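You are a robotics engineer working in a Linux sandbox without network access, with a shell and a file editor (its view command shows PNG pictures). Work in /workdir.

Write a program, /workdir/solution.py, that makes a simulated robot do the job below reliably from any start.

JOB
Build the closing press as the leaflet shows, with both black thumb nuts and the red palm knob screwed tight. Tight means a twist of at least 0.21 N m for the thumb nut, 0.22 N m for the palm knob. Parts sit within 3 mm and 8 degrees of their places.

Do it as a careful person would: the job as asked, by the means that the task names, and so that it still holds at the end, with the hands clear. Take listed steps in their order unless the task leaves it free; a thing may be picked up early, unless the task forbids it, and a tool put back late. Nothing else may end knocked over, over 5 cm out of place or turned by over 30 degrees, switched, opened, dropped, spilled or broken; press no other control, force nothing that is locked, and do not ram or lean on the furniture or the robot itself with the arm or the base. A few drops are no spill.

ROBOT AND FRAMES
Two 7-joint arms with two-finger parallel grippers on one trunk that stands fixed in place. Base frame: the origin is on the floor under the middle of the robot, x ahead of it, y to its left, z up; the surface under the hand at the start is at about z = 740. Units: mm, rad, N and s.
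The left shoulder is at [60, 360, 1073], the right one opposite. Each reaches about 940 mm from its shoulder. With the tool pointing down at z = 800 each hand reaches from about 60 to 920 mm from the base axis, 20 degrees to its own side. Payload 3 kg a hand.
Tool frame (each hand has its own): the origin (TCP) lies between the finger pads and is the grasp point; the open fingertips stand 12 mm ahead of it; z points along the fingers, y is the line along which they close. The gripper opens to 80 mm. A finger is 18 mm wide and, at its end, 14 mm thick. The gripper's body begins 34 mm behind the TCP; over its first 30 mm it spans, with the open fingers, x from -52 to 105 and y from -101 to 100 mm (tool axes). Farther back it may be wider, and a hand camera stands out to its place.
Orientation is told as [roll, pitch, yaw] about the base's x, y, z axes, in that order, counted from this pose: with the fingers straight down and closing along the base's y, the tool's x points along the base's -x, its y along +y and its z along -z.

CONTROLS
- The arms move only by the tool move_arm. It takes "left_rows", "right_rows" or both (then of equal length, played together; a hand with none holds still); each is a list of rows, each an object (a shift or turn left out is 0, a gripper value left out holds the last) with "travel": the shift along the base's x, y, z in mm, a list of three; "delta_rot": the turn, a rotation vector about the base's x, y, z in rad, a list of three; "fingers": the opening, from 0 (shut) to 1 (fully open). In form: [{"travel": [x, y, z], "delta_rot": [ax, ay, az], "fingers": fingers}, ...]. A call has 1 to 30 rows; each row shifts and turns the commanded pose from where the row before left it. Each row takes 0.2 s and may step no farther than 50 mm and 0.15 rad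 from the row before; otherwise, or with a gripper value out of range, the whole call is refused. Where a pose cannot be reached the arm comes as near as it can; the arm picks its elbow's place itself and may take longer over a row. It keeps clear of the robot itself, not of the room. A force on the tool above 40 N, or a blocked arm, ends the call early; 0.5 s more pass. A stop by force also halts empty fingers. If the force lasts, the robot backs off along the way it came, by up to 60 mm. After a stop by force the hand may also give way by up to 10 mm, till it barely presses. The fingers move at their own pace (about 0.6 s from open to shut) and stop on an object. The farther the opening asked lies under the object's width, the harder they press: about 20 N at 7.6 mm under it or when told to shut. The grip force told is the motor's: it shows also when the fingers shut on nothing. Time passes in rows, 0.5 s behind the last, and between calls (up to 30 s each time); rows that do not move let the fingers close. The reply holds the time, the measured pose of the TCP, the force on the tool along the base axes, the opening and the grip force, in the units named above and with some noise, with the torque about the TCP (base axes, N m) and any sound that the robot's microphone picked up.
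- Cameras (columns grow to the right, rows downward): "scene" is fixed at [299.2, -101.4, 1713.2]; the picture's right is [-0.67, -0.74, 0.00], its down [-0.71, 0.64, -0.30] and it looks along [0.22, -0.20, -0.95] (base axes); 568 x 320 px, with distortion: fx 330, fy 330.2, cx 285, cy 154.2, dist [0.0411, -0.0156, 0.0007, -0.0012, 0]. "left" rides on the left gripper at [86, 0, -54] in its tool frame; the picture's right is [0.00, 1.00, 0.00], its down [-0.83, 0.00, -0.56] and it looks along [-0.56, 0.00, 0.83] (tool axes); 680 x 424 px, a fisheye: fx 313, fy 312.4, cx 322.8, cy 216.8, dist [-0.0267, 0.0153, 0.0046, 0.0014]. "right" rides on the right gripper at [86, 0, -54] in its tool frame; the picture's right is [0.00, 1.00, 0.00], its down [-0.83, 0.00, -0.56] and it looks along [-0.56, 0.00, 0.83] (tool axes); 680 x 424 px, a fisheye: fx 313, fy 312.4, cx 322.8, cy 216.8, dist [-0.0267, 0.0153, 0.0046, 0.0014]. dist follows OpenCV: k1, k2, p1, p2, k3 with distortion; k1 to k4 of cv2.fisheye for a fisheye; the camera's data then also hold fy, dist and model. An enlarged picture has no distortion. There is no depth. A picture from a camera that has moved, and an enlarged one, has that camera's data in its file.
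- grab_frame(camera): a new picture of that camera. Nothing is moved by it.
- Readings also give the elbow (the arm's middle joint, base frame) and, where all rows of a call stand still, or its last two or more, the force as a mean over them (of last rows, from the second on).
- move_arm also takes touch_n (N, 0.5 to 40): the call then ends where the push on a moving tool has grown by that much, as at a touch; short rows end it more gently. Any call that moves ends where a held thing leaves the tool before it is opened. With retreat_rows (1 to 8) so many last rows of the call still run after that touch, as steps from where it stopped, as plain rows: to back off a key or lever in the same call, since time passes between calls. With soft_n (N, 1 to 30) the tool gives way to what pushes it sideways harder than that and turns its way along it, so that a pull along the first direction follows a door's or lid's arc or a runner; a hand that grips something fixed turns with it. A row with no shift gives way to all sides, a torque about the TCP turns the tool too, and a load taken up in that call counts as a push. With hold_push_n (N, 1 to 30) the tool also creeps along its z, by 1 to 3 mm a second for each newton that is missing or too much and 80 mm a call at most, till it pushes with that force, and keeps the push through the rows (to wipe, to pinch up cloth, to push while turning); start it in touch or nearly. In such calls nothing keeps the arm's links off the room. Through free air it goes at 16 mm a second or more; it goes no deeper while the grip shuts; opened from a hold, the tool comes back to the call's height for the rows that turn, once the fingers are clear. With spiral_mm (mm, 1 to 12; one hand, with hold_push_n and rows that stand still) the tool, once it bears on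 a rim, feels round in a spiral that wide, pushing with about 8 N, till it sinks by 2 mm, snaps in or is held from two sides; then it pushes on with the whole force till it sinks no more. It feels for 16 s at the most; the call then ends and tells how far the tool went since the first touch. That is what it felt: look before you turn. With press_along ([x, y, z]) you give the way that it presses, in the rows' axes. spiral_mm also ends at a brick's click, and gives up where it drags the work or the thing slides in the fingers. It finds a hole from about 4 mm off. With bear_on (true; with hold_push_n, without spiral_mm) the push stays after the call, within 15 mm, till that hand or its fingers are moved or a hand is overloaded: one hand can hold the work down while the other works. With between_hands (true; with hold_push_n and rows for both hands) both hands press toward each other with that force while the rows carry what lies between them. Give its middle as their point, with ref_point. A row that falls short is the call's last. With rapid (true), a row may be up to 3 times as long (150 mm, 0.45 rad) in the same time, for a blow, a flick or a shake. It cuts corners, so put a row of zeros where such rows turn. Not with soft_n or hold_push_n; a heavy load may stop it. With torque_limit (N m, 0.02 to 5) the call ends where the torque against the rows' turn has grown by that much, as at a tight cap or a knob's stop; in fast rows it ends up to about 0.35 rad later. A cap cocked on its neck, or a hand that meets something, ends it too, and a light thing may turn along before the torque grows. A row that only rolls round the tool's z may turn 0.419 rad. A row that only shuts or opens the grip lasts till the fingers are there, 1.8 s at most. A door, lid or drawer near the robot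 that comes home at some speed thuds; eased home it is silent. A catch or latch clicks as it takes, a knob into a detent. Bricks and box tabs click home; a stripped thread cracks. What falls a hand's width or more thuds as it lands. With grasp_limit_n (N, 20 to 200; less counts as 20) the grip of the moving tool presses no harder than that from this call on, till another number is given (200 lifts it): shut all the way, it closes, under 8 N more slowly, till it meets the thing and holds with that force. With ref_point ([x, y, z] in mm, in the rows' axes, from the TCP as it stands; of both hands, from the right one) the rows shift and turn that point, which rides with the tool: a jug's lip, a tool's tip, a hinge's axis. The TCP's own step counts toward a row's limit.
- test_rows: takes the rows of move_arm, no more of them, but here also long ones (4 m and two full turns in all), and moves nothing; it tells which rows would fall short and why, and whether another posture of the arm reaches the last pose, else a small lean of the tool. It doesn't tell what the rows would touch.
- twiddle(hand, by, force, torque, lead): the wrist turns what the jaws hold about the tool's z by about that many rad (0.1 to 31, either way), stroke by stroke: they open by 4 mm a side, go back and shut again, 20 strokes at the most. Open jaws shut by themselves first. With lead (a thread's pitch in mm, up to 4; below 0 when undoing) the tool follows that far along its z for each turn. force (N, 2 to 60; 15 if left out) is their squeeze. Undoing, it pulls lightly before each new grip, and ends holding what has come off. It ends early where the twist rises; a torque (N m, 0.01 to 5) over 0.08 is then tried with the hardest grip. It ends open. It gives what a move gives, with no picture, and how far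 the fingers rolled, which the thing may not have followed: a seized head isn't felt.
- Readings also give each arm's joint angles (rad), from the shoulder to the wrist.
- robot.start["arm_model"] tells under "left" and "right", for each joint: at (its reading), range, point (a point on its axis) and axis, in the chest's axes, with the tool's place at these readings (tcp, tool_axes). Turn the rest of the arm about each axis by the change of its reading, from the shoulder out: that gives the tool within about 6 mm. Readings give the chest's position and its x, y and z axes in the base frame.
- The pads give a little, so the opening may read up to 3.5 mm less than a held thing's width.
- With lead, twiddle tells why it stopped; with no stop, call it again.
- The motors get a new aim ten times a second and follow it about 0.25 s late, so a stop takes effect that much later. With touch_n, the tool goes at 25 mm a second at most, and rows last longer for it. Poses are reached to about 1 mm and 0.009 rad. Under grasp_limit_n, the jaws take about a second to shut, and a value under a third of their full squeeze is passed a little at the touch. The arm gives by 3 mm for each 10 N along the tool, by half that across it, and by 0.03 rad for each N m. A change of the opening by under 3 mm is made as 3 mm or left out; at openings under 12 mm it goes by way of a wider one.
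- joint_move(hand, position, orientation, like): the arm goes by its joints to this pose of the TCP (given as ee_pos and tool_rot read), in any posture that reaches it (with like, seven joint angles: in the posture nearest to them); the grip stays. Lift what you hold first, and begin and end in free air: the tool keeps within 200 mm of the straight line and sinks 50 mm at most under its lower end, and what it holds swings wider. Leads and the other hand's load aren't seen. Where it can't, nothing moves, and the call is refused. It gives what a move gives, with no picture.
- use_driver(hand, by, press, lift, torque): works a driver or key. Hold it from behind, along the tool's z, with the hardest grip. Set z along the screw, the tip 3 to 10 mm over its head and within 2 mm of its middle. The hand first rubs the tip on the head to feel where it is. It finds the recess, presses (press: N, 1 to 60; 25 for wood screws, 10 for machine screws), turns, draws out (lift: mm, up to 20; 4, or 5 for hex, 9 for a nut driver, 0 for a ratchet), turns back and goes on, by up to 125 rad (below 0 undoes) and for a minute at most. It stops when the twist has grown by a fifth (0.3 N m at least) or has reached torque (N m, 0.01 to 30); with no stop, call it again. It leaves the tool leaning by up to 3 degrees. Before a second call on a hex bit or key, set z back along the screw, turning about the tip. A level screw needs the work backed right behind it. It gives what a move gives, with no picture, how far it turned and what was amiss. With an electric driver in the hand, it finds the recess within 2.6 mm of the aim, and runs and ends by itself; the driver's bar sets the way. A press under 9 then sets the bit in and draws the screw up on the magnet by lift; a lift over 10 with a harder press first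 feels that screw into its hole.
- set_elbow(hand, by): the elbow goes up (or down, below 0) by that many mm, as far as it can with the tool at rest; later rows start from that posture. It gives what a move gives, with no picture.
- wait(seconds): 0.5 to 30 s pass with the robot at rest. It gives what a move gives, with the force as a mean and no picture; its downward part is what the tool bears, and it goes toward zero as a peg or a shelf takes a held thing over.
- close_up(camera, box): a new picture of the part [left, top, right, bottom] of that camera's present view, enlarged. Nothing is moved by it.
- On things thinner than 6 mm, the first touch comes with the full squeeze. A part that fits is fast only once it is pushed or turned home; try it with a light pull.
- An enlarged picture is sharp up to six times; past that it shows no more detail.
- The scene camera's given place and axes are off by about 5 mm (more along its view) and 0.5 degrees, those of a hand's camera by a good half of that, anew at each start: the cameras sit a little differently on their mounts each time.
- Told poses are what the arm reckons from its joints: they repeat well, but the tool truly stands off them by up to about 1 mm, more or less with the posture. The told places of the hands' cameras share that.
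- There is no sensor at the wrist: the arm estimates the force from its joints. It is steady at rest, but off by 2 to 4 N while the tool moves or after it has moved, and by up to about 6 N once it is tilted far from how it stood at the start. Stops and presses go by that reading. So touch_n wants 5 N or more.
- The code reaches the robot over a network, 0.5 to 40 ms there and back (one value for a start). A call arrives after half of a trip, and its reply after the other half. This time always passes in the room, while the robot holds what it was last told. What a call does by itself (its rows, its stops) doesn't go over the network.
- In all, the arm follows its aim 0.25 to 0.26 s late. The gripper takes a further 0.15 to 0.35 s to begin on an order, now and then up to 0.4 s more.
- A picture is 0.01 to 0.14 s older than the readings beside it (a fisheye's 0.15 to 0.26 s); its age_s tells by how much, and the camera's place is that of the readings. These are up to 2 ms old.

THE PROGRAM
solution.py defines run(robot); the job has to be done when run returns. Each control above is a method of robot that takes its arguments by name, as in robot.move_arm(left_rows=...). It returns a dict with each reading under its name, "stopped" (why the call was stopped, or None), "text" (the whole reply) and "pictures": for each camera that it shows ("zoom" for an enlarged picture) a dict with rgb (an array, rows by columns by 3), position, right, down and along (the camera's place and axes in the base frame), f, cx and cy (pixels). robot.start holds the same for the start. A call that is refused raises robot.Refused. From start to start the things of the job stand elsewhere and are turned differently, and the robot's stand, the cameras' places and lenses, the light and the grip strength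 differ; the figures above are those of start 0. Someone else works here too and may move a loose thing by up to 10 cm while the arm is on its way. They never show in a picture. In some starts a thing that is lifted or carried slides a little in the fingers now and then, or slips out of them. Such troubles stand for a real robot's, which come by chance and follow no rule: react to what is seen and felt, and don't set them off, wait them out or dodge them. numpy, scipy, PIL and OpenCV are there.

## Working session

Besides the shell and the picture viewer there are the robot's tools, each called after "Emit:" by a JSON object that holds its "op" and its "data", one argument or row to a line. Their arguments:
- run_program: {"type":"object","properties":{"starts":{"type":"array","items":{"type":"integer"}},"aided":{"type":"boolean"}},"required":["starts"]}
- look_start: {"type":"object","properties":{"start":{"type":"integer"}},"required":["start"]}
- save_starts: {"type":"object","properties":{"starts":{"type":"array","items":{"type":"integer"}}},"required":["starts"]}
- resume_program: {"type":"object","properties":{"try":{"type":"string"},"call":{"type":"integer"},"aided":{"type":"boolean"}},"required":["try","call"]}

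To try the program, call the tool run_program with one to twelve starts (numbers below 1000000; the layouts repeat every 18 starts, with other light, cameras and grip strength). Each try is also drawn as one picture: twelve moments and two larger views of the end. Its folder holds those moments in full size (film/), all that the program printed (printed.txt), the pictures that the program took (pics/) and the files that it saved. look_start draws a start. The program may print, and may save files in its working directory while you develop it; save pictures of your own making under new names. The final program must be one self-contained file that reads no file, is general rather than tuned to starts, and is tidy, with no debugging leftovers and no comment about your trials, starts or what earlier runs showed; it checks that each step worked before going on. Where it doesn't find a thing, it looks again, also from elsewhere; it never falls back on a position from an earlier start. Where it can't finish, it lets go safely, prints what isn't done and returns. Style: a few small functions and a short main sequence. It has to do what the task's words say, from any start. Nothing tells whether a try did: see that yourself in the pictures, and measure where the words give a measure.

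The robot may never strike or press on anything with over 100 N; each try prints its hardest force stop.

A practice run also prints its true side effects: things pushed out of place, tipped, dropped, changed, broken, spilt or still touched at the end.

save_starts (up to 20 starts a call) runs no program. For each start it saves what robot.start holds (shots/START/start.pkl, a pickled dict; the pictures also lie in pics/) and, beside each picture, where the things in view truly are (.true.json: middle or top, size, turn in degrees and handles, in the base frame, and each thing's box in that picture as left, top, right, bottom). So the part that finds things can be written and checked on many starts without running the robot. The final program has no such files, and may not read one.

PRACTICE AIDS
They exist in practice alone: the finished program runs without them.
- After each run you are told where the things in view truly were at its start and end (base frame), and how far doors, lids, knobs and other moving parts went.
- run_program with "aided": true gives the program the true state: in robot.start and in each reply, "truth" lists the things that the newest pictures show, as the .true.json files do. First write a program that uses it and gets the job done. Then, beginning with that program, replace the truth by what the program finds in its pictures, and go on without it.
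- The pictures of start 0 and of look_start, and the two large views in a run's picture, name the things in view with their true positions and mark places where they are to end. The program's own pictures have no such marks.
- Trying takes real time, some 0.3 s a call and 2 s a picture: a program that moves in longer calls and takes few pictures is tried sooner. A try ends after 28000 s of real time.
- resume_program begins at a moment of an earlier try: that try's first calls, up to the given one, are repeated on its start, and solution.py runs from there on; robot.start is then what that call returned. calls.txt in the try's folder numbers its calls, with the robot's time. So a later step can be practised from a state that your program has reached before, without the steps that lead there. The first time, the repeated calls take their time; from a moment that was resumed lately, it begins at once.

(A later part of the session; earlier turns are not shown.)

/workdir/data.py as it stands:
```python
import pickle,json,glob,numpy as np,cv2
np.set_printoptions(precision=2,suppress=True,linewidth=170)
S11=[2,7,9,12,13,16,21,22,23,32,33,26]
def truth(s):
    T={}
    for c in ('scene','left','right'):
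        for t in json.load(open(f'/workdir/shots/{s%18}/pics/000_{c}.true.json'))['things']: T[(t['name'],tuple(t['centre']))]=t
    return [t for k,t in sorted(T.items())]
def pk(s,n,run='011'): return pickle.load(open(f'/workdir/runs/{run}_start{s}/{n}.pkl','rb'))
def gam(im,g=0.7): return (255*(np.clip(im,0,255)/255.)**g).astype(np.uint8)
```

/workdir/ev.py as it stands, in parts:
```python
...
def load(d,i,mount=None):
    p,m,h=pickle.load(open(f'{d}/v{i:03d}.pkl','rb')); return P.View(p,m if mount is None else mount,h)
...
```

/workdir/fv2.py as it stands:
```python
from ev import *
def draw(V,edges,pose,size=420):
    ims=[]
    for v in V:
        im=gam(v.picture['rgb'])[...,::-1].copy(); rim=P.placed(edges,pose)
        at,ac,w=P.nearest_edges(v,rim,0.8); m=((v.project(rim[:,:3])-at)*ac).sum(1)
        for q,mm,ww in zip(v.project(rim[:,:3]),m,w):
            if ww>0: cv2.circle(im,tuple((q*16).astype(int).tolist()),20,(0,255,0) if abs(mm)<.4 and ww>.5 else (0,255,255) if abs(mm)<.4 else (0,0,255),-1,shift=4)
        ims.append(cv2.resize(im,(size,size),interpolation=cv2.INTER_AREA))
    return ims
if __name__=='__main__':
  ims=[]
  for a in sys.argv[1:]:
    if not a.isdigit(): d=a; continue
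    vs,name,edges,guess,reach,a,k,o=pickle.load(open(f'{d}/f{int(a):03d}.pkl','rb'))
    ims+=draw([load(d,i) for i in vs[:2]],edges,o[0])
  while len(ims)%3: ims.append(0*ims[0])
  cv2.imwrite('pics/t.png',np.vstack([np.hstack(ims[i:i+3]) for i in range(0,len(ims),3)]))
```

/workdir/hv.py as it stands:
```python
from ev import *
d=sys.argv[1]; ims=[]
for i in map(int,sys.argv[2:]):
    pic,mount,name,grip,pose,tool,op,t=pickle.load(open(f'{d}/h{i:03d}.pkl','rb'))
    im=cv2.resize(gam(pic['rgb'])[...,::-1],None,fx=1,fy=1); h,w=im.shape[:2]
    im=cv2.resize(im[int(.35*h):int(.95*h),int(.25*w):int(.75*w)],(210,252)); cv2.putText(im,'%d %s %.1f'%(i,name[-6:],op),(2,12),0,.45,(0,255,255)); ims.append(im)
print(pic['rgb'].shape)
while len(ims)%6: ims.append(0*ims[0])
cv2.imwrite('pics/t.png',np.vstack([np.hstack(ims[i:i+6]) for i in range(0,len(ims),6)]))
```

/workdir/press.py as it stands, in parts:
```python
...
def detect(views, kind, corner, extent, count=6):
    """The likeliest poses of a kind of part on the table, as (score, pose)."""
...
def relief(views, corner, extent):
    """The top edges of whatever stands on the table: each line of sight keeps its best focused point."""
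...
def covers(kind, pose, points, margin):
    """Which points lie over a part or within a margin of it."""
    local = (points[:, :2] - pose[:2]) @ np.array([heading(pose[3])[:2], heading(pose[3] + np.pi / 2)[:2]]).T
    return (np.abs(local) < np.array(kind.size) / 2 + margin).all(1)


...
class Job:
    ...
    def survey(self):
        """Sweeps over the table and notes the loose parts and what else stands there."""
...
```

Emit:
{"op": "run_program", "data": {
  "starts": [54,56,58,60,62,64,65,66,67,68]
}}

```text
start 54: the program ran to its end; ended at 600 s after 454 calls; force stops 0; side effects: none; picture: runs/014_start54/film.png
truly, at the start (base frame, mm): press base middle [545.0, -340.0, 796.0], turned -90.0 degrees; die block middle [428.0, -335.0, 748.0], turned -89.0 degrees; ram plate middle [675.0, -393.0, 762.0], turned 68.0 degrees; keeper bar middle [453.0, -503.0, 745.0], turned 58.0 degrees; lock nest middle [607.0, -119.0, 753.0], turned -95.0 degrees; locating pin middle [363.0, -259.0, 759.0], turned 102.0 degrees; punch middle [432.0, -240.0, 762.0], turned -140.0 degrees; stop collar middle [448.0, -55.0, 754.0], turned -39.0 degrees; return spring middle [673.0, -556.0, 758.0], turned 37.0 degrees; lock nest middle [376.0, -212.0, 753.0], turned 76.0 degrees; locating pin middle [377.0, -468.0, 759.0], turned -27.0 degrees; punch middle [644.0, -128.0, 762.0], turned 6.0 degrees; stop collar middle [703.0, -220.0, 754.0], turned -42.0 degrees; return spring middle [368.0, -535.0, 758.0], turned 134.0 degrees; thumb nut middle [552.0, -491.0, 748.0], turned -154.0 degrees; thumb nut middle [592.0, -573.0, 748.0], turned 82.0 degrees
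truly, at the end (base frame, mm): press base middle [545.0, -340.0, 796.0], turned -90.0 degrees; die block middle [546.0, -340.0, 768.0], turned -90.0 degrees; ram plate middle [675.0, -393.0, 762.0], turned 68.0 degrees; keeper bar middle [453.0, -503.0, 745.0], turned 58.0 degrees; lock nest middle [546.0, -323.0, 773.0], turned 90.0 degrees; locating pin middle [546.0, -385.0, 769.0], turned 142.0 degrees; punch middle [432.0, -240.0, 762.0], turned -140.0 degrees; stop collar middle [545.0, -261.0, 774.0], turned 170.0 degrees; return spring middle [693.0, -585.0, 750.0], turned 40.0 degrees; lock nest middle [546.0, -358.0, 773.0], turned 90.0 degrees; locating pin middle [545.0, -295.0, 769.0], turned -104.0 degrees; punch middle [644.0, -128.0, 762.0], turned 6.0 degrees; stop collar middle [546.0, -420.0, 774.0], turned -34.0 degrees; return spring middle [545.0, -420.0, 806.0], turned 158.0 degrees; thumb nut middle [552.0, -491.0, 748.0], turned -154.0 degrees; thumb nut middle [592.0, -573.0, 748.0], turned 82.0 degrees

start 56: the program ran to its end; ended at 1179 s after 658 calls; force stops 0; side effects: none; picture: runs/014_start56/film.png
truly, at the start (base frame, mm): press base middle [418.0, -299.0, 796.0], turned -100.0 degrees; die block middle [264.0, -266.0, 748.0], turned -93.0 degrees; ram plate middle [547.0, -278.0, 762.0], turned -88.0 degrees; keeper bar middle [351.0, -547.0, 745.0], turned -145.0 degrees; lock nest middle [390.0, -153.0, 753.0], turned -107.0 degrees; locating pin middle [403.0, -83.0, 759.0], turned 29.0 degrees; punch middle [389.0, -24.0, 762.0], turned 18.0 degrees; stop collar middle [448.0, -104.0, 754.0], turned 100.0 degrees; return spring middle [248.0, -393.0, 758.0], turned 154.0 degrees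; lock nest middle [252.0, -21.0, 753.0], turned -96.0 degrees; locating pin middle [277.0, -168.0, 759.0], turned 169.0 degrees; punch middle [512.0, -51.0, 762.0], turned -60.0 degrees; stop collar middle [512.0, -133.0, 754.0], turned -165.0 degrees; return spring middle [298.0, -393.0, 758.0], turned -29.0 degrees; thumb nut middle [502.0, -480.0, 748.0], turned 36.0 degrees; thumb nut middle [544.0, -413.0, 748.0], turned -15.0 degrees
truly, at the end (base frame, mm): press base middle [417.0, -299.0, 796.0], turned -100.0 degrees; die block middle [417.0, -299.0, 768.0], turned 80.0 degrees; ram plate middle [416.0, -298.0, 846.0], turned -100.0 degrees; keeper bar middle [416.0, -299.0, 851.0], turned -100.0 degrees; lock nest middle [413.0, -317.0, 773.0], turned -100.0 degrees; locating pin middle [409.0, -343.0, 769.0], turned 42.0 degrees; punch middle [420.0, -281.0, 824.0], turned 24.0 degrees; stop collar middle [403.0, -377.0, 774.0], turned 101.0 degrees; return spring middle [430.0, -220.0, 806.0], turned -145.0 degrees; lock nest middle [420.0, -281.0, 773.0], turned 80.0 degrees; locating pin middle [424.0, -255.0, 769.0], turned 59.0 degrees; punch middle [413.0, -316.0, 824.0], turned -36.0 degrees; stop collar middle [430.0, -220.0, 774.0], turned -148.0 degrees; return spring middle [403.0, -376.0, 806.0], turned -3.0 degrees; thumb nut middle [403.0, -377.0, 844.0], turned 13.0 degrees; thumb nut middle [431.0, -220.0, 844.0], turned -31.0 degrees

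start 58: the program ran to its end; ended at 1151 s after 511 calls; force stops 0; side effects: none; picture: runs/014_start58/film.png
truly, at the start (base frame, mm): press base middle [495.0, -290.0, 796.0], turned -90.0 degrees; die block middle [353.0, -302.0, 748.0], turned -92.0 degrees; ram plate middle [621.0, -296.0, 762.0], turned -89.0 degrees; keeper bar middle [480.0, -452.0, 745.0], turned -134.0 degrees; lock nest middle [302.0, -52.0, 753.0], turned 56.0 degrees; locating pin middle [538.0, -136.0, 759.0], turned 173.0 degrees; punch middle [370.0, -178.0, 762.0], turned -21.0 degrees; stop collar middle [618.0, -125.0, 754.0], turned 30.0 degrees; return spring middle [490.0, -529.0, 758.0], turned 95.0 degrees; lock nest middle [665.0, -295.0, 753.0], turned 90.0 degrees; locating pin middle [328.0, -134.0, 759.0], turned -154.0 degrees; punch middle [394.0, -397.0, 762.0], turned 56.0 degrees; stop collar middle [571.0, -285.0, 754.0], turned 178.0 degrees; return spring middle [418.0, -522.0, 758.0], turned 105.0 degrees; thumb nut middle [384.0, -462.0, 748.0], turned 42.0 degrees; thumb nut middle [631.0, -538.0, 748.0], turned -168.0 degrees
truly, at the end (base frame, mm): press base middle [495.0, -290.0, 796.0], turned -90.0 degrees; die block middle [495.0, -290.0, 768.0], turned 90.0 degrees; ram plate middle [495.0, -290.0, 846.0], turned -90.0 degrees; keeper bar middle [495.0, -290.0, 851.0], turned -90.0 degrees; lock nest middle [495.0, -308.0, 773.0], turned 90.0 degrees; locating pin middle [495.0, -245.0, 769.0], turned 60.0 degrees; punch middle [495.0, -272.0, 824.0], turned 56.0 degrees; stop collar middle [495.0, -370.0, 774.0], turned 30.0 degrees; return spring middle [494.0, -210.0, 806.0], turned 96.0 degrees; lock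 nest middle [495.0, -272.0, 773.0], turned 90.0 degrees; locating pin middle [495.0, -335.0, 769.0], turned -119.0 degrees; punch middle [495.0, -308.0, 824.0], turned 91.0 degrees; stop collar middle [495.0, -210.0, 774.0], turned -138.0 degrees; return spring middle [495.0, -369.0, 806.0], turned 105.0 degrees; thumb nut middle [495.0, -210.0, 844.0], turned 38.0 degrees; thumb nut middle [495.0, -370.0, 844.0], turned 173.0 degrees

start 60: the program ran to its end; ended at 1107 s after 496 calls; force stops 0; side effects: none; picture: runs/014_start60/film.png
truly, at the start (base frame, mm): press base middle [495.0, -290.0, 796.0], turned -90.0 degrees; die block middle [367.0, -232.0, 748.0], turned 40.0 degrees; ram plate middle [620.0, -344.0, 762.0], turned -86.0 degrees; keeper bar middle [360.0, -383.0, 745.0], turned -7.0 degrees; lock nest middle [500.0, -66.0, 753.0], turned 111.0 degrees; locating pin middle [546.0, -42.0, 759.0], turned 155.0 degrees; punch middle [574.0, -163.0, 762.0], turned -138.0 degrees; stop collar middle [670.0, -54.0, 754.0], turned -33.0 degrees; return spring middle [471.0, -530.0, 758.0], turned 69.0 degrees; lock nest middle [558.0, -106.0, 753.0], turned 131.0 degrees; locating pin middle [486.0, -154.0, 759.0], turned 48.0 degrees; punch middle [325.0, -151.0, 762.0], turned -85.0 degrees; stop collar middle [641.0, -152.0, 754.0], turned 169.0 degrees; return spring middle [517.0, -549.0, 758.0], turned 163.0 degrees; thumb nut middle [515.0, -434.0, 748.0], turned 120.0 degrees; thumb nut middle [528.0, -497.0, 748.0], turned 136.0 degrees
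truly, at the end (base frame, mm): press base middle [494.0, -290.0, 796.0], turned -90.0 degrees; die block middle [494.0, -290.0, 768.0], turned 89.0 degrees; ram plate middle [494.0, -291.0, 846.0], turned -90.0 degrees; keeper bar middle [494.0, -290.0, 851.0], turned 90.0 degrees; lock nest middle [494.0, -308.0, 773.0], turned 90.0 degrees; locating pin middle [495.0, -245.0, 769.0], turned 18.0 degrees; punch middle [495.0, -272.0, 824.0], turned -129.0 degrees; stop collar middle [495.0, -211.0, 774.0], turned -67.0 degrees; return spring middle [495.0, -210.0, 806.0], turned 69.0 degrees; lock nest middle [495.0, -272.0, 773.0], turned -91.0 degrees; locating pin middle [494.0, -335.0, 769.0], turned 65.0 degrees; punch middle [494.0, -308.0, 824.0], turned -25.0 degrees; stop collar middle [494.0, -370.0, 774.0], turned -166.0 degrees; return spring middle [494.0, -370.0, 806.0], turned -171.0 degrees; thumb nut middle [495.0, -210.0, 844.0], turned 135.0 degrees; thumb nut middle [494.0, -370.0, 844.0], turned 48.0 degrees

start 62: the program ran to its end; ended at 1156 s after 638 calls; force stops 0; side effects: none; picture: runs/014_start62/film.png
truly, at the start (base frame, mm): press base middle [643.0, -343.0, 796.0], turned -83.0 degrees; die block middle [506.0, -274.0, 748.0], turned -113.0 degrees; ram plate middle [744.0, -361.0, 762.0], turned -92.0 degrees; keeper bar middle [544.0, -497.0, 745.0], turned 106.0 degrees; lock nest middle [705.0, -153.0, 753.0], turned 54.0 degrees; locating pin middle [733.0, -58.0, 759.0], turned -143.0 degrees; punch middle [629.0, -93.0, 762.0], turned -117.0 degrees; stop collar middle [465.0, -179.0, 754.0], turned 32.0 degrees; return spring middle [746.0, -612.0, 758.0], turned 74.0 degrees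; lock nest middle [680.0, -205.0, 753.0], turned -180.0 degrees; locating pin middle [516.0, -53.0, 759.0], turned -90.0 degrees; punch middle [470.0, -94.0, 762.0], turned -109.0 degrees; stop collar middle [780.0, -213.0, 754.0], turned -43.0 degrees; return spring middle [799.0, -565.0, 758.0], turned 141.0 degrees; thumb nut middle [750.0, -508.0, 748.0], turned 127.0 degrees; thumb nut middle [499.0, -582.0, 748.0], turned -143.0 degrees
truly, at the end (base frame, mm): press base middle [643.0, -343.0, 796.0], turned -83.0 degrees; die block middle [643.0, -342.0, 768.0], turned -83.0 degrees; ram plate middle [643.0, -343.0, 846.0], turned -84.0 degrees; keeper bar middle [544.0, -497.0, 745.0], turned 106.0 degrees; lock nest middle [646.0, -360.0, 773.0], turned 97.0 degrees; locating pin middle [648.0, -387.0, 769.0], turned -136.0 degrees; punch middle [645.0, -360.0, 824.0], turned -74.0 degrees; stop collar middle [633.0, -263.0, 774.0], turned 32.0 degrees; return spring middle [652.0, -421.0, 806.0], turned 50.0 degrees; lock nest middle [642.0, -324.0, 773.0], turned -83.0 degrees; locating pin middle [638.0, -297.0, 769.0], turned 98.0 degrees; punch middle [441.0, -33.0, 746.0], turned -150.0 degrees; stop collar middle [652.0, -422.0, 774.0], turned -34.0 degrees; return spring middle [633.0, -264.0, 806.0], turned 141.0 degrees; thumb nut middle [652.0, -422.0, 844.0], turned 131.0 degrees; thumb nut middle [634.0, -263.0, 844.0], turned 159.0 degrees

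start 64: the program ran to its end; ended at 1253 s after 587 calls; force stops 0; side effects: none; picture: runs/014_start64/film.png
truly, at the start (base frame, mm): press base middle [471.0, -328.0, 796.0], turned -87.0 degrees; die block middle [315.0, -284.0, 748.0], turned 30.0 degrees; ram plate middle [570.0, -390.0, 762.0], turned -87.0 degrees; keeper bar middle [347.0, -621.0, 745.0], turned 124.0 degrees; lock nest middle [265.0, -193.0, 753.0], turned -63.0 degrees; locating pin middle [337.0, -381.0, 759.0], turned -11.0 degrees; punch middle [428.0, -128.0, 762.0], turned -60.0 degrees; stop collar middle [537.0, -117.0, 754.0], turned 34.0 degrees; return spring middle [483.0, -160.0, 758.0], turned -47.0 degrees; lock nest middle [296.0, -494.0, 753.0], turned 176.0 degrees; locating pin middle [600.0, -226.0, 759.0], turned 61.0 degrees; punch middle [285.0, -455.0, 762.0], turned 25.0 degrees; stop collar middle [587.0, -61.0, 754.0], turned 74.0 degrees; return spring middle [382.0, -402.0, 758.0], turned 2.0 degrees; thumb nut middle [522.0, -613.0, 748.0], turned -69.0 degrees; thumb nut middle [441.0, -488.0, 748.0], turned 74.0 degrees
truly, at the end (base frame, mm): press base middle [470.0, -328.0, 796.0], turned -87.0 degrees; die block middle [469.0, -327.0, 768.0], turned 93.0 degrees; ram plate middle [469.0, -327.0, 846.0], turned -87.0 degrees; keeper bar middle [469.0, -327.0, 851.0], turned 93.0 degrees; lock nest middle [470.0, -345.0, 773.0], turned -87.0 degrees; locating pin middle [467.0, -282.0, 769.0], turned -77.0 degrees; punch middle [470.0, -344.0, 824.0], turned -26.0 degrees; stop collar middle [474.0, -407.0, 774.0], turned 34.0 degrees; return spring middle [466.0, -247.0, 806.0], turned -48.0 degrees; lock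 nest middle [468.0, -310.0, 773.0], turned 92.0 degrees; locating pin middle [471.0, -372.0, 769.0], turned 96.0 degrees; punch middle [468.0, -309.0, 824.0], turned 102.0 degrees; stop collar middle [465.0, -248.0, 774.0], turned 143.0 degrees; return spring middle [474.0, -407.0, 806.0], turned 2.0 degrees; thumb nut middle [466.0, -248.0, 844.0], turned -66.0 degrees; thumb nut middle [474.0, -408.0, 844.0], turned 59.0 degrees

start 65: the program ran to its end; ended at 1135 s after 496 calls; force stops 0; side effects: none; picture: runs/014_start65/film.png
truly, at the start (base frame, mm): press base middle [524.0, -319.0, 796.0], turned 82.0 degrees; die block middle [402.0, -283.0, 748.0], turned 83.0 degrees; ram plate middle [686.0, -310.0, 762.0], turned -99.0 degrees; keeper bar middle [427.0, -484.0, 745.0], turned -32.0 degrees; lock nest middle [461.0, -66.0, 753.0], turned 25.0 degrees; locating pin middle [651.0, -77.0, 759.0], turned -11.0 degrees; punch middle [610.0, -249.0, 762.0], turned 135.0 degrees; stop collar middle [666.0, -154.0, 754.0], turned 23.0 degrees; return spring middle [415.0, -610.0, 758.0], turned -151.0 degrees; lock nest middle [593.0, -171.0, 753.0], turned -122.0 degrees; locating pin middle [346.0, -441.0, 759.0], turned 0.0 degrees; punch middle [367.0, -197.0, 762.0], turned -104.0 degrees; stop collar middle [550.0, -496.0, 754.0], turned 56.0 degrees; return spring middle [646.0, -536.0, 758.0], turned 65.0 degrees; thumb nut middle [668.0, -600.0, 748.0], turned -171.0 degrees; thumb nut middle [691.0, -447.0, 748.0], turned 15.0 degrees
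truly, at the end (base frame, mm): press base middle [523.0, -319.0, 796.0], turned 82.0 degrees; die block middle [523.0, -319.0, 768.0], turned -98.0 degrees; ram plate middle [522.0, -318.0, 846.0], turned -98.0 degrees; keeper bar middle [522.0, -318.0, 851.0], turned -98.0 degrees; lock nest middle [524.0, -302.0, 773.0], turned -98.0 degrees; locating pin middle [516.0, -364.0, 769.0], turned 6.0 degrees; punch middle [525.0, -301.0, 824.0], turned -173.0 degrees; stop collar middle [534.0, -240.0, 774.0], turned 22.0 degrees; return spring middle [534.0, -240.0, 806.0], turned -152.0 degrees; lock nest middle [521.0, -337.0, 773.0], turned -98.0 degrees; locating pin middle [529.0, -275.0, 769.0], turned -60.0 degrees; punch middle [520.0, -335.0, 824.0], turned -35.0 degrees; stop collar middle [511.0, -398.0, 774.0], turned 55.0 degrees; return spring middle [512.0, -398.0, 806.0], turned 65.0 degrees; thumb nut middle [512.0, -398.0, 844.0], turned 167.0 degrees; thumb nut middle [534.0, -240.0, 844.0], turned 5.0 degrees

start 66: the program ran to its end; ended at 1120 s after 494 calls; force stops 0; side effects: none; picture: runs/014_start66/film.png
truly, at the start (base frame, mm): press base middle [595.0, -390.0, 796.0], turned -90.0 degrees; die block middle [406.0, -185.0, 748.0], turned 87.0 degrees; ram plate middle [723.0, -516.0, 762.0], turned -120.0 degrees; keeper bar middle [484.0, -500.0, 745.0], turned -78.0 degrees; lock nest middle [774.0, -190.0, 753.0], turned 23.0 degrees; locating pin middle [658.0, -218.0, 759.0], turned 65.0 degrees; punch middle [592.0, -241.0, 762.0], turned -125.0 degrees; stop collar middle [657.0, -109.0, 754.0], turned 14.0 degrees; return spring middle [833.0, -665.0, 758.0], turned 139.0 degrees;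 lock nest middle [674.0, -170.0, 753.0], turned 49.0 degrees; locating pin middle [716.0, -165.0, 759.0], turned -59.0 degrees; punch middle [505.0, -380.0, 762.0], turned -100.0 degrees; stop collar middle [739.0, -281.0, 754.0], turned 174.0 degrees; return spring middle [614.0, -586.0, 758.0], turned -7.0 degrees; thumb nut middle [673.0, -348.0, 748.0], turned -12.0 degrees; thumb nut middle [750.0, -366.0, 748.0], turned 108.0 degrees
truly, at the end (base frame, mm): press base middle [594.0, -390.0, 796.0], turned -90.0 degrees; die block middle [594.0, -391.0, 768.0], turned 90.0 degrees; ram plate middle [594.0, -390.0, 846.0], turned -90.0 degrees; keeper bar middle [594.0, -389.0, 851.0], turned -90.0 degrees; lock nest middle [593.0, -373.0, 773.0], turned -90.0 degrees; locating pin middle [594.0, -346.0, 769.0], turned -48.0 degrees; punch middle [594.0, -371.0, 824.0], turned -100.0 degrees; stop collar middle [594.0, -309.0, 774.0], turned -26.0 degrees; return spring middle [594.0, -310.0, 806.0], turned -152.0 degrees; lock nest middle [594.0, -408.0, 773.0], turned 90.0 degrees; locating pin middle [594.0, -436.0, 769.0], turned -25.0 degrees; punch middle [594.0, -407.0, 824.0], turned -31.0 degrees; stop collar middle [594.0, -469.0, 774.0], turned 174.0 degrees; return spring middle [595.0, -469.0, 806.0], turned -8.0 degrees; thumb nut middle [594.0, -310.0, 844.0], turned -157.0 degrees; thumb nut middle [594.0, -470.0, 844.0], turned 95.0 degrees

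start 67: the program ran to its end; ended at 900 s after 561 calls; force stops 0; side effects: none; picture: runs/014_start67/film.png
truly, at the start (base frame, mm): press base middle [683.0, -419.0, 796.0], turned -90.0 degrees; die block middle [547.0, -347.0, 748.0], turned -111.0 degrees; ram plate middle [780.0, -373.0, 762.0], turned -90.0 degrees; keeper bar middle [561.0, -505.0, 745.0], turned 3.0 degrees; lock nest middle [723.0, -244.0, 753.0], turned -12.0 degrees; locating pin middle [659.0, -276.0, 759.0], turned -158.0 degrees; punch middle [683.0, -242.0, 762.0], turned 140.0 degrees; stop collar middle [468.0, -240.0, 754.0], turned 31.0 degrees; return spring middle [433.0, -490.0, 758.0], turned -70.0 degrees; lock nest middle [672.0, -199.0, 753.0], turned 88.0 degrees; locating pin middle [557.0, -433.0, 759.0], turned 4.0 degrees; punch middle [460.0, -296.0, 762.0], turned 27.0 degrees; stop collar middle [571.0, -104.0, 754.0], turned 23.0 degrees; return spring middle [733.0, -634.0, 758.0], turned -80.0 degrees; thumb nut middle [817.0, -631.0, 748.0], turned 28.0 degrees; thumb nut middle [491.0, -584.0, 748.0], turned -59.0 degrees
truly, at the end (base frame, mm): press base middle [681.0, -418.0, 796.0], turned -89.0 degrees; die block middle [681.0, -418.0, 768.0], turned -89.0 degrees; ram plate middle [681.0, -418.0, 846.0], turned -89.0 degrees; keeper bar middle [561.0, -505.0, 745.0], turned 3.0 degrees; lock nest middle [680.0, -400.0, 773.0], turned -89.0 degrees; locating pin middle [680.0, -372.0, 769.0], turned 59.0 degrees; punch middle [683.0, -242.0, 762.0], turned 140.0 degrees; stop collar middle [682.0, -498.0, 774.0], turned 32.0 degrees; return spring middle [680.0, -337.0, 806.0], turned -68.0 degrees; lock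 nest middle [681.0, -436.0, 773.0], turned 91.0 degrees; locating pin middle [682.0, -463.0, 769.0], turned 30.0 degrees; punch middle [460.0, -296.0, 762.0], turned 27.0 degrees; stop collar middle [680.0, -337.0, 774.0], turned -2.0 degrees; return spring middle [683.0, -498.0, 806.0], turned -79.0 degrees; thumb nut middle [694.0, -368.0, 844.0], turned 116.0 degrees; thumb nut middle [682.0, -498.0, 844.0], turned -83.0 degrees

start 68: the program ran to its end; ended at 1168 s after 498 calls; force stops 0; side effects: none; picture: runs/014_start68/film.png
truly, at the start (base frame, mm): press base middle [544.0, -341.0, 796.0], turned -88.0 degrees; die block middle [381.0, -369.0, 748.0], turned -89.0 degrees; ram plate middle [656.0, -208.0, 762.0], turned -81.0 degrees; keeper bar middle [496.0, -554.0, 745.0], turned -66.0 degrees; lock nest middle [388.0, -267.0, 753.0], turned 179.0 degrees; locating pin middle [536.0, -140.0, 759.0], turned -32.0 degrees; punch middle [594.0, -127.0, 762.0], turned -39.0 degrees; stop collar middle [582.0, -514.0, 754.0], turned -46.0 degrees; return spring middle [702.0, -446.0, 758.0], turned 16.0 degrees; lock nest middle [430.0, -416.0, 753.0], turned 172.0 degrees; locating pin middle [521.0, -490.0, 759.0], turned -57.0 degrees; punch middle [430.0, -233.0, 762.0], turned 50.0 degrees; stop collar middle [369.0, -23.0, 754.0], turned 12.0 degrees; return spring middle [425.0, -532.0, 758.0], turned -170.0 degrees; thumb nut middle [654.0, -357.0, 748.0], turned -35.0 degrees; thumb nut middle [751.0, -602.0, 748.0], turned -4.0 degrees
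truly, at the end (base frame, mm): press base middle [543.0, -341.0, 796.0], turned -88.0 degrees; die block middle [543.0, -341.0, 768.0], turned 92.0 degrees; ram plate middle [543.0, -341.0, 846.0], turned -89.0 degrees; keeper bar middle [544.0, -341.0, 851.0], turned -88.0 degrees; lock nest middle [543.0, -323.0, 773.0], turned 91.0 degrees; locating pin middle [544.0, -386.0, 769.0], turned -6.0 degrees; punch middle [544.0, -359.0, 824.0], turned -4.0 degrees; stop collar middle [542.0, -262.0, 774.0], turned -46.0 degrees; return spring middle [547.0, -422.0, 806.0], turned 24.0 degrees; lock nest middle [543.0, -360.0, 773.0], turned -88.0 degrees; locating pin middle [542.0, -296.0, 769.0], turned 174.0 degrees; punch middle [543.0, -323.0, 824.0], turned 119.0 degrees; stop collar middle [546.0, -422.0, 774.0], turned 12.0 degrees; return spring middle [542.0, -262.0, 806.0], turned -162.0 degrees; thumb nut middle [541.0, -261.0, 844.0], turned 172.0 degrees; thumb nut middle [546.0, -421.0, 844.0], turned -31.0 degrees
```

```bash
cd /workdir
for d in runs/014_*; do echo == $d $(grep -c spiral $d/log.txt) spirals $(grep -c ">make_room" $d/log.txt) moves; grep -E "TROUBLE|NOT SEATED|END|CRASH|REFUSED" $d/log.txt | cut -c1-130 | uniq -c; done; grep -h PROBE runs/014_start{56,58,60,65}/log.txt | sed 's/ang.*T /T /' | cut -c1-200; grep -h PROBE runs/014_start58/log.txt | sed 's/ T .*//'
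```

```text
== runs/014_start54 0 spirals 4 moves
      1 TROUBLE the stop collar is not in the fingers
      1 TROUBLE the return spring is not in the fingers
      3 TROUBLE no return spring was found
      1 END t600
== runs/014_start56 1 spirals 4 moves
      1 TROUBLE the ram plate is no longer where it was
      1 TROUBLE no palm knob was found
      1 TROUBLE the ram plate is no longer where it was
      1 TROUBLE no palm knob was found
      1 END t1179
== runs/014_start58 0 spirals 1 moves
      1 END t1151
== runs/014_start60 0 spirals 0 moves
      1 END t1107
== runs/014_start62 0 spirals 1 moves
      1 TROUBLE the lock nest did not go in
      1 TROUBLE the return spring is not in the fingers
      1 TROUBLE the punch is not in the fingers
      2 TROUBLE the punch is no longer where it was
      1 END t1156
== runs/014_start64 1 spirals 2 moves
      1 TROUBLE the die block is not in the fingers
      1 TROUBLE no locating pin was found
      1 END t1253
== runs/014_start65 3 spirals 0 moves
      1 END t1134
== runs/014_start66 1 spirals 0 moves
      1 END t1120
== runs/014_start67 1 spirals 2 moves
      2 TROUBLE the ram plate is not in the fingers
      1 TROUBLE the thumb nut did not go in
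      2 TROUBLE no thumb nut was found
      1 END t900
== runs/014_start68 3 spirals 0 moves
      1 END t1168
PROBE thumb nut gf 31.3 op 27.2 T [-0.11, -0.33, -0.29, -0.33, -0.32, 0.09, -0.1, -0.39, -0.1, -0.16, -0.22, -0.18, -0.16, -0.14]
PROBE thumb nut gf 24.5 op 27.3 T [-0.09, -0.53, -0.32, -0.34, -0.26, -0.3, -0.2, -0.31, -0.19, -0.24, -0.25, -0.18, -0.23, -0.25]
PROBE palm knob gf 24.8 op 42.9 T [-0.05, -0.28, -0.26, -0.26, -0.23, -0.37, -0.26, -0.33, -0.33, -0.26, -0.19, -0.25, -0.19, -0.19]
PROBE thumb nut gf 23.3 op 27.4 T [0.0, -0.11, -0.11, -0.18, -0.18, -0.18, -0.1, -0.11, -0.13, -0.01, -0.08, -0.21, 0.04, 0.01]
PROBE palm knob gf 22.5 op 42.9 T [0.16, -0.15, -0.18, -0.36, -0.14, -0.16, -0.02, -0.16, -0.19, -0.08, -0.07, -0.1, -0.11, -0.07]
PROBE thumb nut gf 30.0 op 27.3 T [0.17, 0.09, 0.02, -0.13, -0.12, -0.24, -0.15, -0.07, -0.08, -0.17, -0.12, -0.16, -0.22, -0.17]
PROBE palm knob gf 31.0 op 42.9 T [0.1, -0.17, -0.24, -0.25, -0.19, -0.06, -0.08, -0.07, 0.0, -0.06, -0.09, -0.01, -0.02, -0.01]
PROBE thumb nut gf 24.5 op 27.3 ang [0.0, 0.011, 0.031, 0.051, 0.072, 0.094, 0.117, 0.134, 0.159, 0.173, 0.196, 0.22, 0.236, 0.26]
PROBE palm knob gf 24.8 op 42.9 ang [0.0, 0.008, 0.031, 0.05, 0.071, 0.092, 0.113, 0.138, 0.151, 0.174, 0.199, 0.213, 0.239, 0.256]
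```

```bash
cd /workdir; cat > tr.py <<'E'
import sys,re
# context before each TROUBLE
for d in sys.argv[2:]:
  L=[l for l in open(d+'/log.txt').read().split('\n') if not l.startswith((' FAILED',' >',' <take',' <meas'))]; print('==',d)
  for i,l in enumerate(L):
    if l.startswith(('TROUBLE','NOT SEATED')) and 'was found' not in l:
        j=max(k for k in range(i) if L[k].startswith('STEP'))
        for l in [L[j]]+L[max(j+1,i-int(sys.argv[1])):i+1]:
            l=re.sub(r"""\{["']right joints.*""",'',l); l=re.sub(r' el\[[^]]*\]| T\[[^]]*\]|: the force on the tool changed.*| \(right hand\)','',l); print(re.sub(r' +',' ',l)[:150])
E
python3 tr.py 5 runs/014_start{54,56,62,64,67}
```

```text
== runs/014_start54
STEP t289 #219 (stop collar base 80)
 meas f036 stop collar v63-64 [448.53 -53.92 739.98 0.17] d [-1.24 1.4 0. 9.62] q [0.97 0.02] 
 #225 t296 move_3 -> [448.6 -54.3 788.5] rot[0. 0. 1.45] F[ 0. -0. 1.] op31.2 gf0 
 #226 t297 move_6{'touch_n': 10} -> [448.6 -53.5 768.7] rot[-0. -0. 1.45] F[ 1. -1. 1.] op31.2 gf0 
 #227 t298 move_1{'grasp_limit_n': 60} -> [448.6 -53.5 768.7] rot[-0. -0. 1.45] F[ 0. -1. 1.] op0.0 gf17 
 held h020 stop collar 0.0
TROUBLE the stop collar is not in the fingers
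STEP t384 #286 (return spring base -80)
 #293 t393 move_7{'touch_n': 10} -> [ 672.5 -557.1 771.6] rot[ 0. -0. 0.85] F[-0. 1. 1.] op31.2 gf0 
 #294 t394 move_1{'grasp_limit_n': 60} -> [ 672.5 -557.1 771.6] rot[ 0. -0. 0.85] F[0. 1. 1.] op21.0 gf24 
 held h024 return spring 21.0
 #296 t395 move_9 -> [ 671.8 -556.8 901.9] rot[ 0. -0. 0.85] F[-0. 1. 1.] op0.0 gf18 stopped in row 6: the held thing left the tool; the commanded pos
 held h025 return spring 0.0
TROUBLE the return spring is not in the fingers
== runs/014_start56
STEP t909 #434 (punch ram plate 18)
 #444 t920 move_8 -> [388.8 -24.3 935.2] rot[ 0. -0. 1.9] F[-1. -1. -1.] op12.7 gf32 
 held h044 punch 12.7
 #446 t923 move_9 -> [ 365.7 -265.7 934.8] rot[0.01 0. 1.3 ] F[ 0. 1. -0.] op12.7 gf32 
 #448 t924 move_5 -> [ 472.4 -295.6 935.2] rot[0. 0. 1.3] F[ 1. 1. -0.] op12.5 gf32 
 meas f059 ram plate v109-110 [ 415.88 -297.86 824.01 1.4 ] d [ 0.08 -0.04 0.01 -0.02] q [0.31 0.42] NONE
TROUBLE the ram plate is no longer where it was
STEP t1071 #571 (palm knob ram plate 0)
 #581 t1092 move_9 -> [ 228.1 -489. 934.9] rot[ 0. 0.6 -0.5] F[-0. -1. 1.] op42.8 gf32 
 held h052 palm knob 42.8
 #583 t1095 move_13 -> [ 376. -261.3 935.1] rot[0.01 0.6 0.85] F[-0. -1. 1.] op42.8 gf32 
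 #585 t1097 move_5 -> [ 458.2 -335.3 934.8] rot[0.01 0.6 0.85] F[-1. -1. -1.] op42.8 gf32 
 meas f070 ram plate v157-158 [ 416.35 -297.54 824.02 1.4 ] d [-0.49 0.65 0.02 0.27] q [0.32 0.39] NONE
TROUBLE the ram plate is no longer where it was
== runs/014_start62
STEP t178 #126 (lock nest die block -18)
 held h011 lock nest 18.0
 #143 t197 move_7 -> [ 646.1 -357.9 820.5] rot[0. 0. 1.69] F[-1. -1. 0.] op18.0 gf27 
 #144 t200 move_12{'touch_n': 7} -> [ 645.7 -358.2 801.4] rot[0. 0. 1.69] F[-1. 0. 1.] op18.0 gf27 
 #145 t201 move_7{'touch_n': 9} -> [ 645.9 -358.1 796.7] rot[0. 0. 1.69] F[-1. 0. 2.] op18.0 gf27 stopped in row 5
 #146 t202 move_5{'touch_n': 9} -> [ 646.1 -357.7 796.2] rot[-0. 0. 1.69] F[-1. -1. 0.] op18.0 gf27 stopped in row 4
TROUBLE the lock nest did not go in
STEP t413 #300 (return spring base -80)
 #307 t423 move_7{'touch_n': 10} -> [ 746.2 -610.9 770.4] rot[0. 0. 1.] F[-1. -1. -0.] op30.2 gf0 
 #308 t424 move_1{'grasp_limit_n': 60} -> [ 746.3 -610.9 770.7] rot[0. 0. 1.] F[-1. -0. 0.] op20.9 gf27 
 held h026 return spring 20.9
 #310 t426 move_9 -> [ 745.5 -611.1 934.7] rot[0. 0. 1.] F[-1. -1. -0.] op0.0 gf20 stopped in row 9: the held thing left the tool; the commanded pose 
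 held h027 return spring 0.0
TROUBLE the return spring is not in the fingers
STEP t1006 #518 (punch ram plate 18)
 #525 t1014 move_7{'touch_n': 10} -> [469.6 -93.5 787.3] rot[-0. -0. 0.4] F[-2. -2. 0.] op23.0 gf0 
 #526 t1015 move_1{'grasp_limit_n': 60} -> [469.6 -93.5 787.3] rot[0. 0.01 0.4 ] F[-1. -2. -1.] op13.0 gf27 
 held h046 punch 13.0
 #528 t1017 move_8 -> [469.3 -93.5 918.8] rot[0. 0. 0.4] F[-1. -1. -0.] op0.0 gf21 stopped in row 6: the held thing left the tool; the commanded pose 
 held h047 punch 0.0
TROUBLE the punch is not in the fingers
STEP t1051 #562 (punch ram plate 18)
 <plan ((punch [623.66 25.9 740.02 0. ]) Grip(14,35.5,0.0,0.00) [623.66 25.9 787.52 0.1 0. ] [ 639.93 -324.46 849.5 1.6 0. ]) cpu 0.3
 #564 t1065 move_13 -> [623.3 26.5 934.6] rot[ 0. -0. 0.1] F[-0. -1. 0.] op23.0 gf0 
 #566 t1067 move_5 -> [623.7 26.1 817.1] rot[ 0. -0. 0.1] F[ 0. -1. -0.] op23.0 gf0 
 meas f086 punch v161-162 [624.67 24.7 740.02 -0. ] d [ 1.01 -1.2 0. -0.06] q [0.07 0.22] NONE
TROUBLE the punch is no longer where it was
STEP t1103 #600 (punch ram plate 18)
 <plan ((punch [623.74 26.16 740.02 -0. ]) Grip(14,35.5,0.0,0.00) [623.74 26.16 787.52 0.1 0. ] [ 639.93 -324.46 849.5 1.6 0. ]) cpu 0.2
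 #602 t1117 move_11 -> [623.3 26.7 935.4] rot[0. 0. 0.1] F[-1. -0. -0.] op23.0 gf0 
 #604 t1118 move_5 -> [623.9 26.2 818.1] rot[0. 0. 0.1] F[-1. -1. -0.] op23.0 gf0 
 meas f090 punch v179-180 [625.16 24.53 740.02 -0. ] d [ 1.42 -1.63 0. -0.12] q [0.06 0.25] NONE
TROUBLE the punch is no longer where it was
== runs/014_start64
STEP t60 #52 (die block base 0)
 meas f017 die block v25-26 [ 315.21 -283.42 739.96 0.53] d [-0.75 0.76 0. 0.07] q [0.99 0.04] 
 #58 t89 move_3 -> [ 286.9 -299.8 779.4] rot[0. 0.45 0.53] F[ 1. -0. -1.] op45.0 gf0 
 #59 t91 move_7{'touch_n': 10} -> [ 287.8 -299.8 759.4] rot[0. 0.45 0.53] F[-1. 0. -0.] op45.0 gf0 
 #60 t92 move_1{'grasp_limit_n': 60} -> [ 287.7 -299.8 759.4] rot[0. 0.45 0.53] F[-2. 0. -0.] op0.0 gf19 
 held h000 die block 0.0
TROUBLE the die block is not in the fingers
== runs/014_start67
STEP t359 #276 (ram plate base 0)
 #283 t366 move_9{'touch_n': 10} -> [ 779.2 -372.1 774. ] rot[ 0. -0. 0.76] F[ 2. 0. -0.] op16.6 gf0 
 #284 t367 move_1{'grasp_limit_n': 60} -> [ 779.2 -372.1 774. ] rot[ 0. -0. 0.76] F[ 2. 1. -1.] op7.2 gf37 
 held h027 ram plate 7.2
 #286 t369 move_9 -> [ 779.9 -373.1 873.6] rot[ 0. -0. 0.76] F[ 0. 0. -2.] op0.0 gf28 stopped in row 5: the held thing left the tool; the commanded po
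 held h028 ram plate 0.0
TROUBLE the ram plate is not in the fingers
STEP t401 #320 (ram plate base 0)
 meas f052 ram plate v97-98 [ 778.16 -371.58 739.93 1.55] d [-0.27 1.49 -0.01 -0.02] q [0.97 0.03] 
 #326 t421 move_3 -> [ 777.9 -371.7 804.6] rot[0. 0. 0.74] F[ 1. 0. -2.] op17.0 gf0 
 #327 t423 move_9{'touch_n': 10} -> [ 778.6 -371.8 774.1] rot[0. 0. 0.74] F[ 3. 0. -2.] op17.0 gf0 
 #328 t424 move_1{'grasp_limit_n': 60} -> [ 778.6 -371.8 774.1] rot[0. 0. 0.74] F[ 3. 0. -2.] op0.0 gf29 
 held h029 ram plate 0.0
TROUBLE the ram plate is not in the fingers
STEP t717 #432 (thumb nut ram plate 80)
 #449 t736 move_6 -> [ 683.5 -338.9 884.4] rot[-0.01 -0.3 1. ] F[-0. 1. -2.] op26.6 gf37 
 #450 t739 move_12{'touch_n': 7} -> [ 683.9 -337.5 868.8] rot[ 0. -0.3 1. ] F[-2. 4. -1.] op26.6 gf37 stopped in row 10
 #451 t744 move_3{'hold_push_n': 8, 'spiral_mm': 4, 'press_along': [0, 0, -1]} -> [ 683.8 -337.5 868.7] rot[-0. -0.31 1.01] F[ 1. 2. -1.] op26.6 gf37 
 #452 t745 move_6{'touch_n': 9} -> [ 683.8 -337.5 868.7] rot[-0. -0.31 1.01] F[ 0. 1. -1.] op26.6 gf37 stopped in row 3
 #453 t746 move_6{'touch_n': 9} -> [ 683.9 -337.5 868.7] rot[-0. -0.3 1. ] F[-0. 1. -1.] op26.6 gf37 stopped in row 3
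TROUBLE the thumb nut did not go in
```

```bash
cd /workdir; f(){ sed -E 's/\{.right joints.*//; s/ el\[[^]]*\]| T\[[^]]*\]|: the force on the tool changed.*| \(right hand\)//g; s/ +/ /g' | cut -c1-190; }; grep -A9 "#146 " runs/014_start62/log.txt | f | tail -4;  grep -B3 -A1 "#135 " runs/014_start62/log.txt | f; echo; grep -A34 "^STEP t717" runs/014_start67/log.txt | f | grep -v "^ >"; grep "#451 " runs/014_start67/log.txt | cut -c200-900; python3 hv.py runs/014_start67 36 37 38; cp pics/t.png pics/a.png; python3 hv.py runs/014_start62 9 10 11;python3 -c "
import cv2,numpy as np
cv2.imwrite('pics/t.png',np.hstack([cv2.imread('pics/a.png')[:,:630],cv2.imread('pics/t.png')[:,:630]]))"
```

```text
 >survey t214 #151 ()
 #152 t215 move_3 -> [ 705.2 -151.9 934.5] rot[-0. -0. 0.95] F[-1. -1. -0.] op28.8 gf0 
 #153 t219 move_16 -> [ 582.3 -669.7 985.4] rot[-0. 0.3 1.15] F[-0. -1. -0.] op28.8 gf0 
 #155 t221 move_7 -> [ 738.5 -620. 985.2] rot[0. 0.31 1.15] F[-0. -2. 0.] op28.8 gf0 

STEP t717 #432 (thumb nut ram plate 80)
 <plan ((thumb nut [ 816.12 -631.71 739.95 -0.17]) Grip(29,5.0,0.0,0.00) [ 816.12 -631.71 757.89 -0.65 -0.3 ] [ 683.75 -338.43 860.94 1. -0.3 ]) cpu 0.4
 #434 t721 move_14 -> [ 816.5 -631.9 934.9] rot[-0. -0.3 -0.65] F[ 0. -1. -0.] op38.4 gf0 
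 #436 t723 move_6 -> [ 816.6 -632.3 787.7] rot[-0. -0.3 -0.65] F[ 2. -2. -2.] op38.4 gf0 
 meas f066 thumb nut v127-128 [ 816.89 -630.81 739.95 -0.16] d [ 0.77 0.89 -0. 0.14] q [0.85 0.8 ] 
 #438 t724 move_3 -> [ 817.3 -631.1 777.7] rot[-0. -0.3 -0.65] F[ 0. -1. -1.] op38.4 gf0 
 #439 t726 move_6{'touch_n': 10} -> [ 817.2 -631. 757.9] rot[-0. -0.3 -0.65] F[-0. -1. -1.] op38.4 gf0 
 #440 t727 move_1{'grasp_limit_n': 60} -> [ 817.2 -631. 757.9] rot[-0. -0.3 -0.65] F[-0. -0. -1.] op27.1 gf37 
 held h036 thumb nut 27.1
 #442 t729 move_10 -> [ 817.2 -630.9 934.6] rot[-0. -0.3 -0.65] F[ 1. 1. -1.] op27.1 gf37 
 held h037 thumb nut 27.1
 <take Grip(29,5.0,0.4,0.00) cpu 0.3
 #444 t733 move_15 -> [ 730.3 -368.4 934.5] rot[-0.01 -0.3 1. ] F[ 2. -0. -2.] op26.9 gf37 
 #446 t734 move_5 -> [ 636.9 -309.4 934.6] rot[-0.01 -0.3 1. ] F[ 1. -0. -2.] op26.9 gf37 
 meas f067 ram plate v129-130 [ 683.1 -418.84 824. 1.57] d [-0.4 -0.41 -0. 0.14] q [0.66 0.82] 
 <measure_place [ 683.15 -338.84 836. 1.57] cpu 0.2
 held h038 thumb nut 26.9
 #449 t736 move_6 -> [ 683.5 -338.9 884.4] rot[-0.01 -0.3 1. ] F[-0. 1. -2.] op26.6 gf37 
 #450 t739 move_12{'touch_n': 7} -> [ 683.9 -337.5 868.8] rot[ 0. -0.3 1. ] F[-2. 4. -1.] op26.6 gf37 stopped in row 10
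 #451 t744 move_3{'hold_push_n': 8, 'spiral_mm': 4, 'press_along': [0, 0, -1]} -> [ 683.8 -337.5 868.7] rot[-0. -0.31 1.01] F[ 1. 2. -1.] op26.6 gf37 stopped in row 3: it sank and bears agai
 #452 t745 move_6{'touch_n': 9} -> [ 683.8 -337.5 868.7] rot[-0. -0.31 1.01] F[ 0. 1. -1.] op26.6 gf37 stopped in row 3
 #453 t746 move_6{'touch_n': 9} -> [ 683.9 -337.5 868.7] rot[-0. -0.3 1. ] F[-0. 1. -1.] op26.6 gf37 stopped in row 3
 FAILED lower the thumb nut did not go in
 FAILED build_in the thumb nut did not go in
TROUBLE the thumb nut did not go in
 #454 t748 move_5 -> [ 683.1 -337.5 933.9] rot[ 0.01 -0.3 1. ] F[-1. -1. -1.] op26.4 gf37 
 #455 t749 move_22 -> [ 709.4 -394. 934.5] rot[ 0.01 -0.3 0.68] F[-1. 2. -2.] op0.0 gf26 stopped in row 3: the held thing left the tool; the commanded pose is now the measured one 
 #456 t755 move_30{'touch_n': 7} -> [ 736.4 -451.2 892.4] rot[-0. -0.3 0.36] F[-0. 2. 0.] op0.0 gf25 
 #457 t762 move_30{'touch_n': 7} -> [ 763.1 -507.9 850.8] rot[ 0. -0.29 0.05] F[-1. 2. 0.] op0.0 gf26 
 #458 t768 move_30{'touch_n': 7} -> [ 790.5 -564.9 808.3] rot[-0. -0.3 -0.27] F[-0. 0. -0.] op0.0 gf26 
 stopped in row 3 (right hand): it sank and bears again, or is held from two sides; the commanded pose is now the measured one {"right joints allow a turn about the tool's z of": [3.84, -2.094], 'the right tool went since the first touch': [-0.1, 0.0, 0.0], 'stopped in row 3 (right hand)': 'it sank and bears again, or is held from two sides; the commanded pose is now the measured one'}
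(680, 680, 3)
(680, 680, 3)
```

View /workdir/pics/t.png

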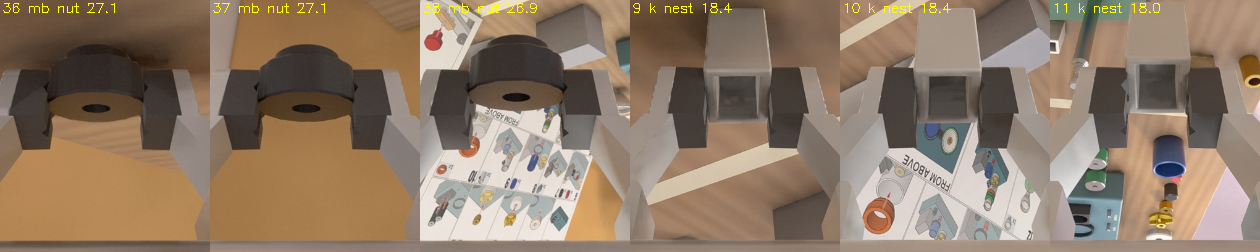

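```bash
cd /workdir
cat > t.py <<'E'
from ev import *
import re
def surveys(d):
    L=open(d+'/log.txt').read(); return sorted({int(a) for a,b in re.findall(r'v(\d+)-(\d+)',L) if int(b)-int(a)==15})
for d,K in (('runs/014_start56',P.KNOB),('runs/014_start64',P.PIN)):
  S=surveys(d); print(d,S); base=pickle.load(open(d+'/survey.pkl','rb'))[0]
  if K is P.KNOB: S=S+[S[1]+18,159] if 0 else S
  for s in S:
    V=[load(d,i) for i in range(s,s+16)]; corner,extent=base[:2]-[300,390],(600,820)
    pts=P.relief(V,corner,extent)
    for sc,p in P.detect(V,K,corner,extent,3):
        ar=P.covers(K,p,pts,18)&~P.covers(K,p,pts,7)
        print('  ',s,'%.2f'%sc,p[:2],ar.sum(),3.3*(sum(K.size)+50))
E
python3 t.py; grep -E "survey t|fit f.*knob" runs/014_start56/log.txt | cut -c1-100; python3 fv2.py runs/014_start56 59 70
```

```text
runs/014_start56 [9, 111, 139, 175]
   9 0.56 [ 230.66 -487.5 ] 465 455.4
   9 0.16 [ 218.66 -486.5 ] 322 455.4
   9 0.03 [ 642.66 -370.5 ] 1372 455.4
   111 0.58 [ 229.66 -487.5 ] 476 455.4
   111 0.13 [ 218.66 -482.5 ] 452 455.4
   111 0.11 [ 234.66 -498.5 ] 428 455.4
   139 0.54 [ 230.66 -486.5 ] 200 455.4
   139 0.13 [ 218.66 -487.5 ] 82 455.4
   139 0.12 [ 223.66 -476.5 ] 387 455.4
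   175 0.60 [ 229.66 -486.5 ] 468 455.4
   175 0.12 [ 234.66 -497.5 ] 364 455.4
   175 0.10 [ 219.66 -493.5 ] 276 455.4
runs/014_start64 [9, 27, 55]
   9 0.49 [ 337.27 -380.84] 0 257.4
   9 0.45 [ 601.27 -225.84] 0 257.4
   9 0.35 [ 282.27 -453.84] 2 257.4
   27 0.45 [ 601.27 -226.84] 0 257.4
   27 0.39 [710.27 -60.84] 535 257.4
   27 0.36 [ 282.27 -452.84] 1 257.4
   55 0.48 [ 337.27 -380.84] 0 257.4
   55 0.32 [ 685.27 -316.84] 808 257.4
   55 0.31 [ 670.27 -427.84] 596 257.4
 >survey t28 #19 ()
  fit f016 palm knob v9-24 [ 226.96 -487.67  739.98    0.08] d [ 8.29 -1.17 -0.02  4.8 ] q 0.34
 >survey t936 #454 ()
 >survey t1040 #537 ()
  fit f068 palm knob v139-154 [ 226.87 -487.35  740.01    0.05] d [-3.96 -1.16  0.01  2.83] q 0.36
 >survey t1109 #591 ()
 >survey t1140 #625 ()
  fit f071 palm knob v175-190 [ 227.18 -487.55  739.99   -0.04] d [-2.65 -1.36 -0.01 -2.41] q 0.32
```

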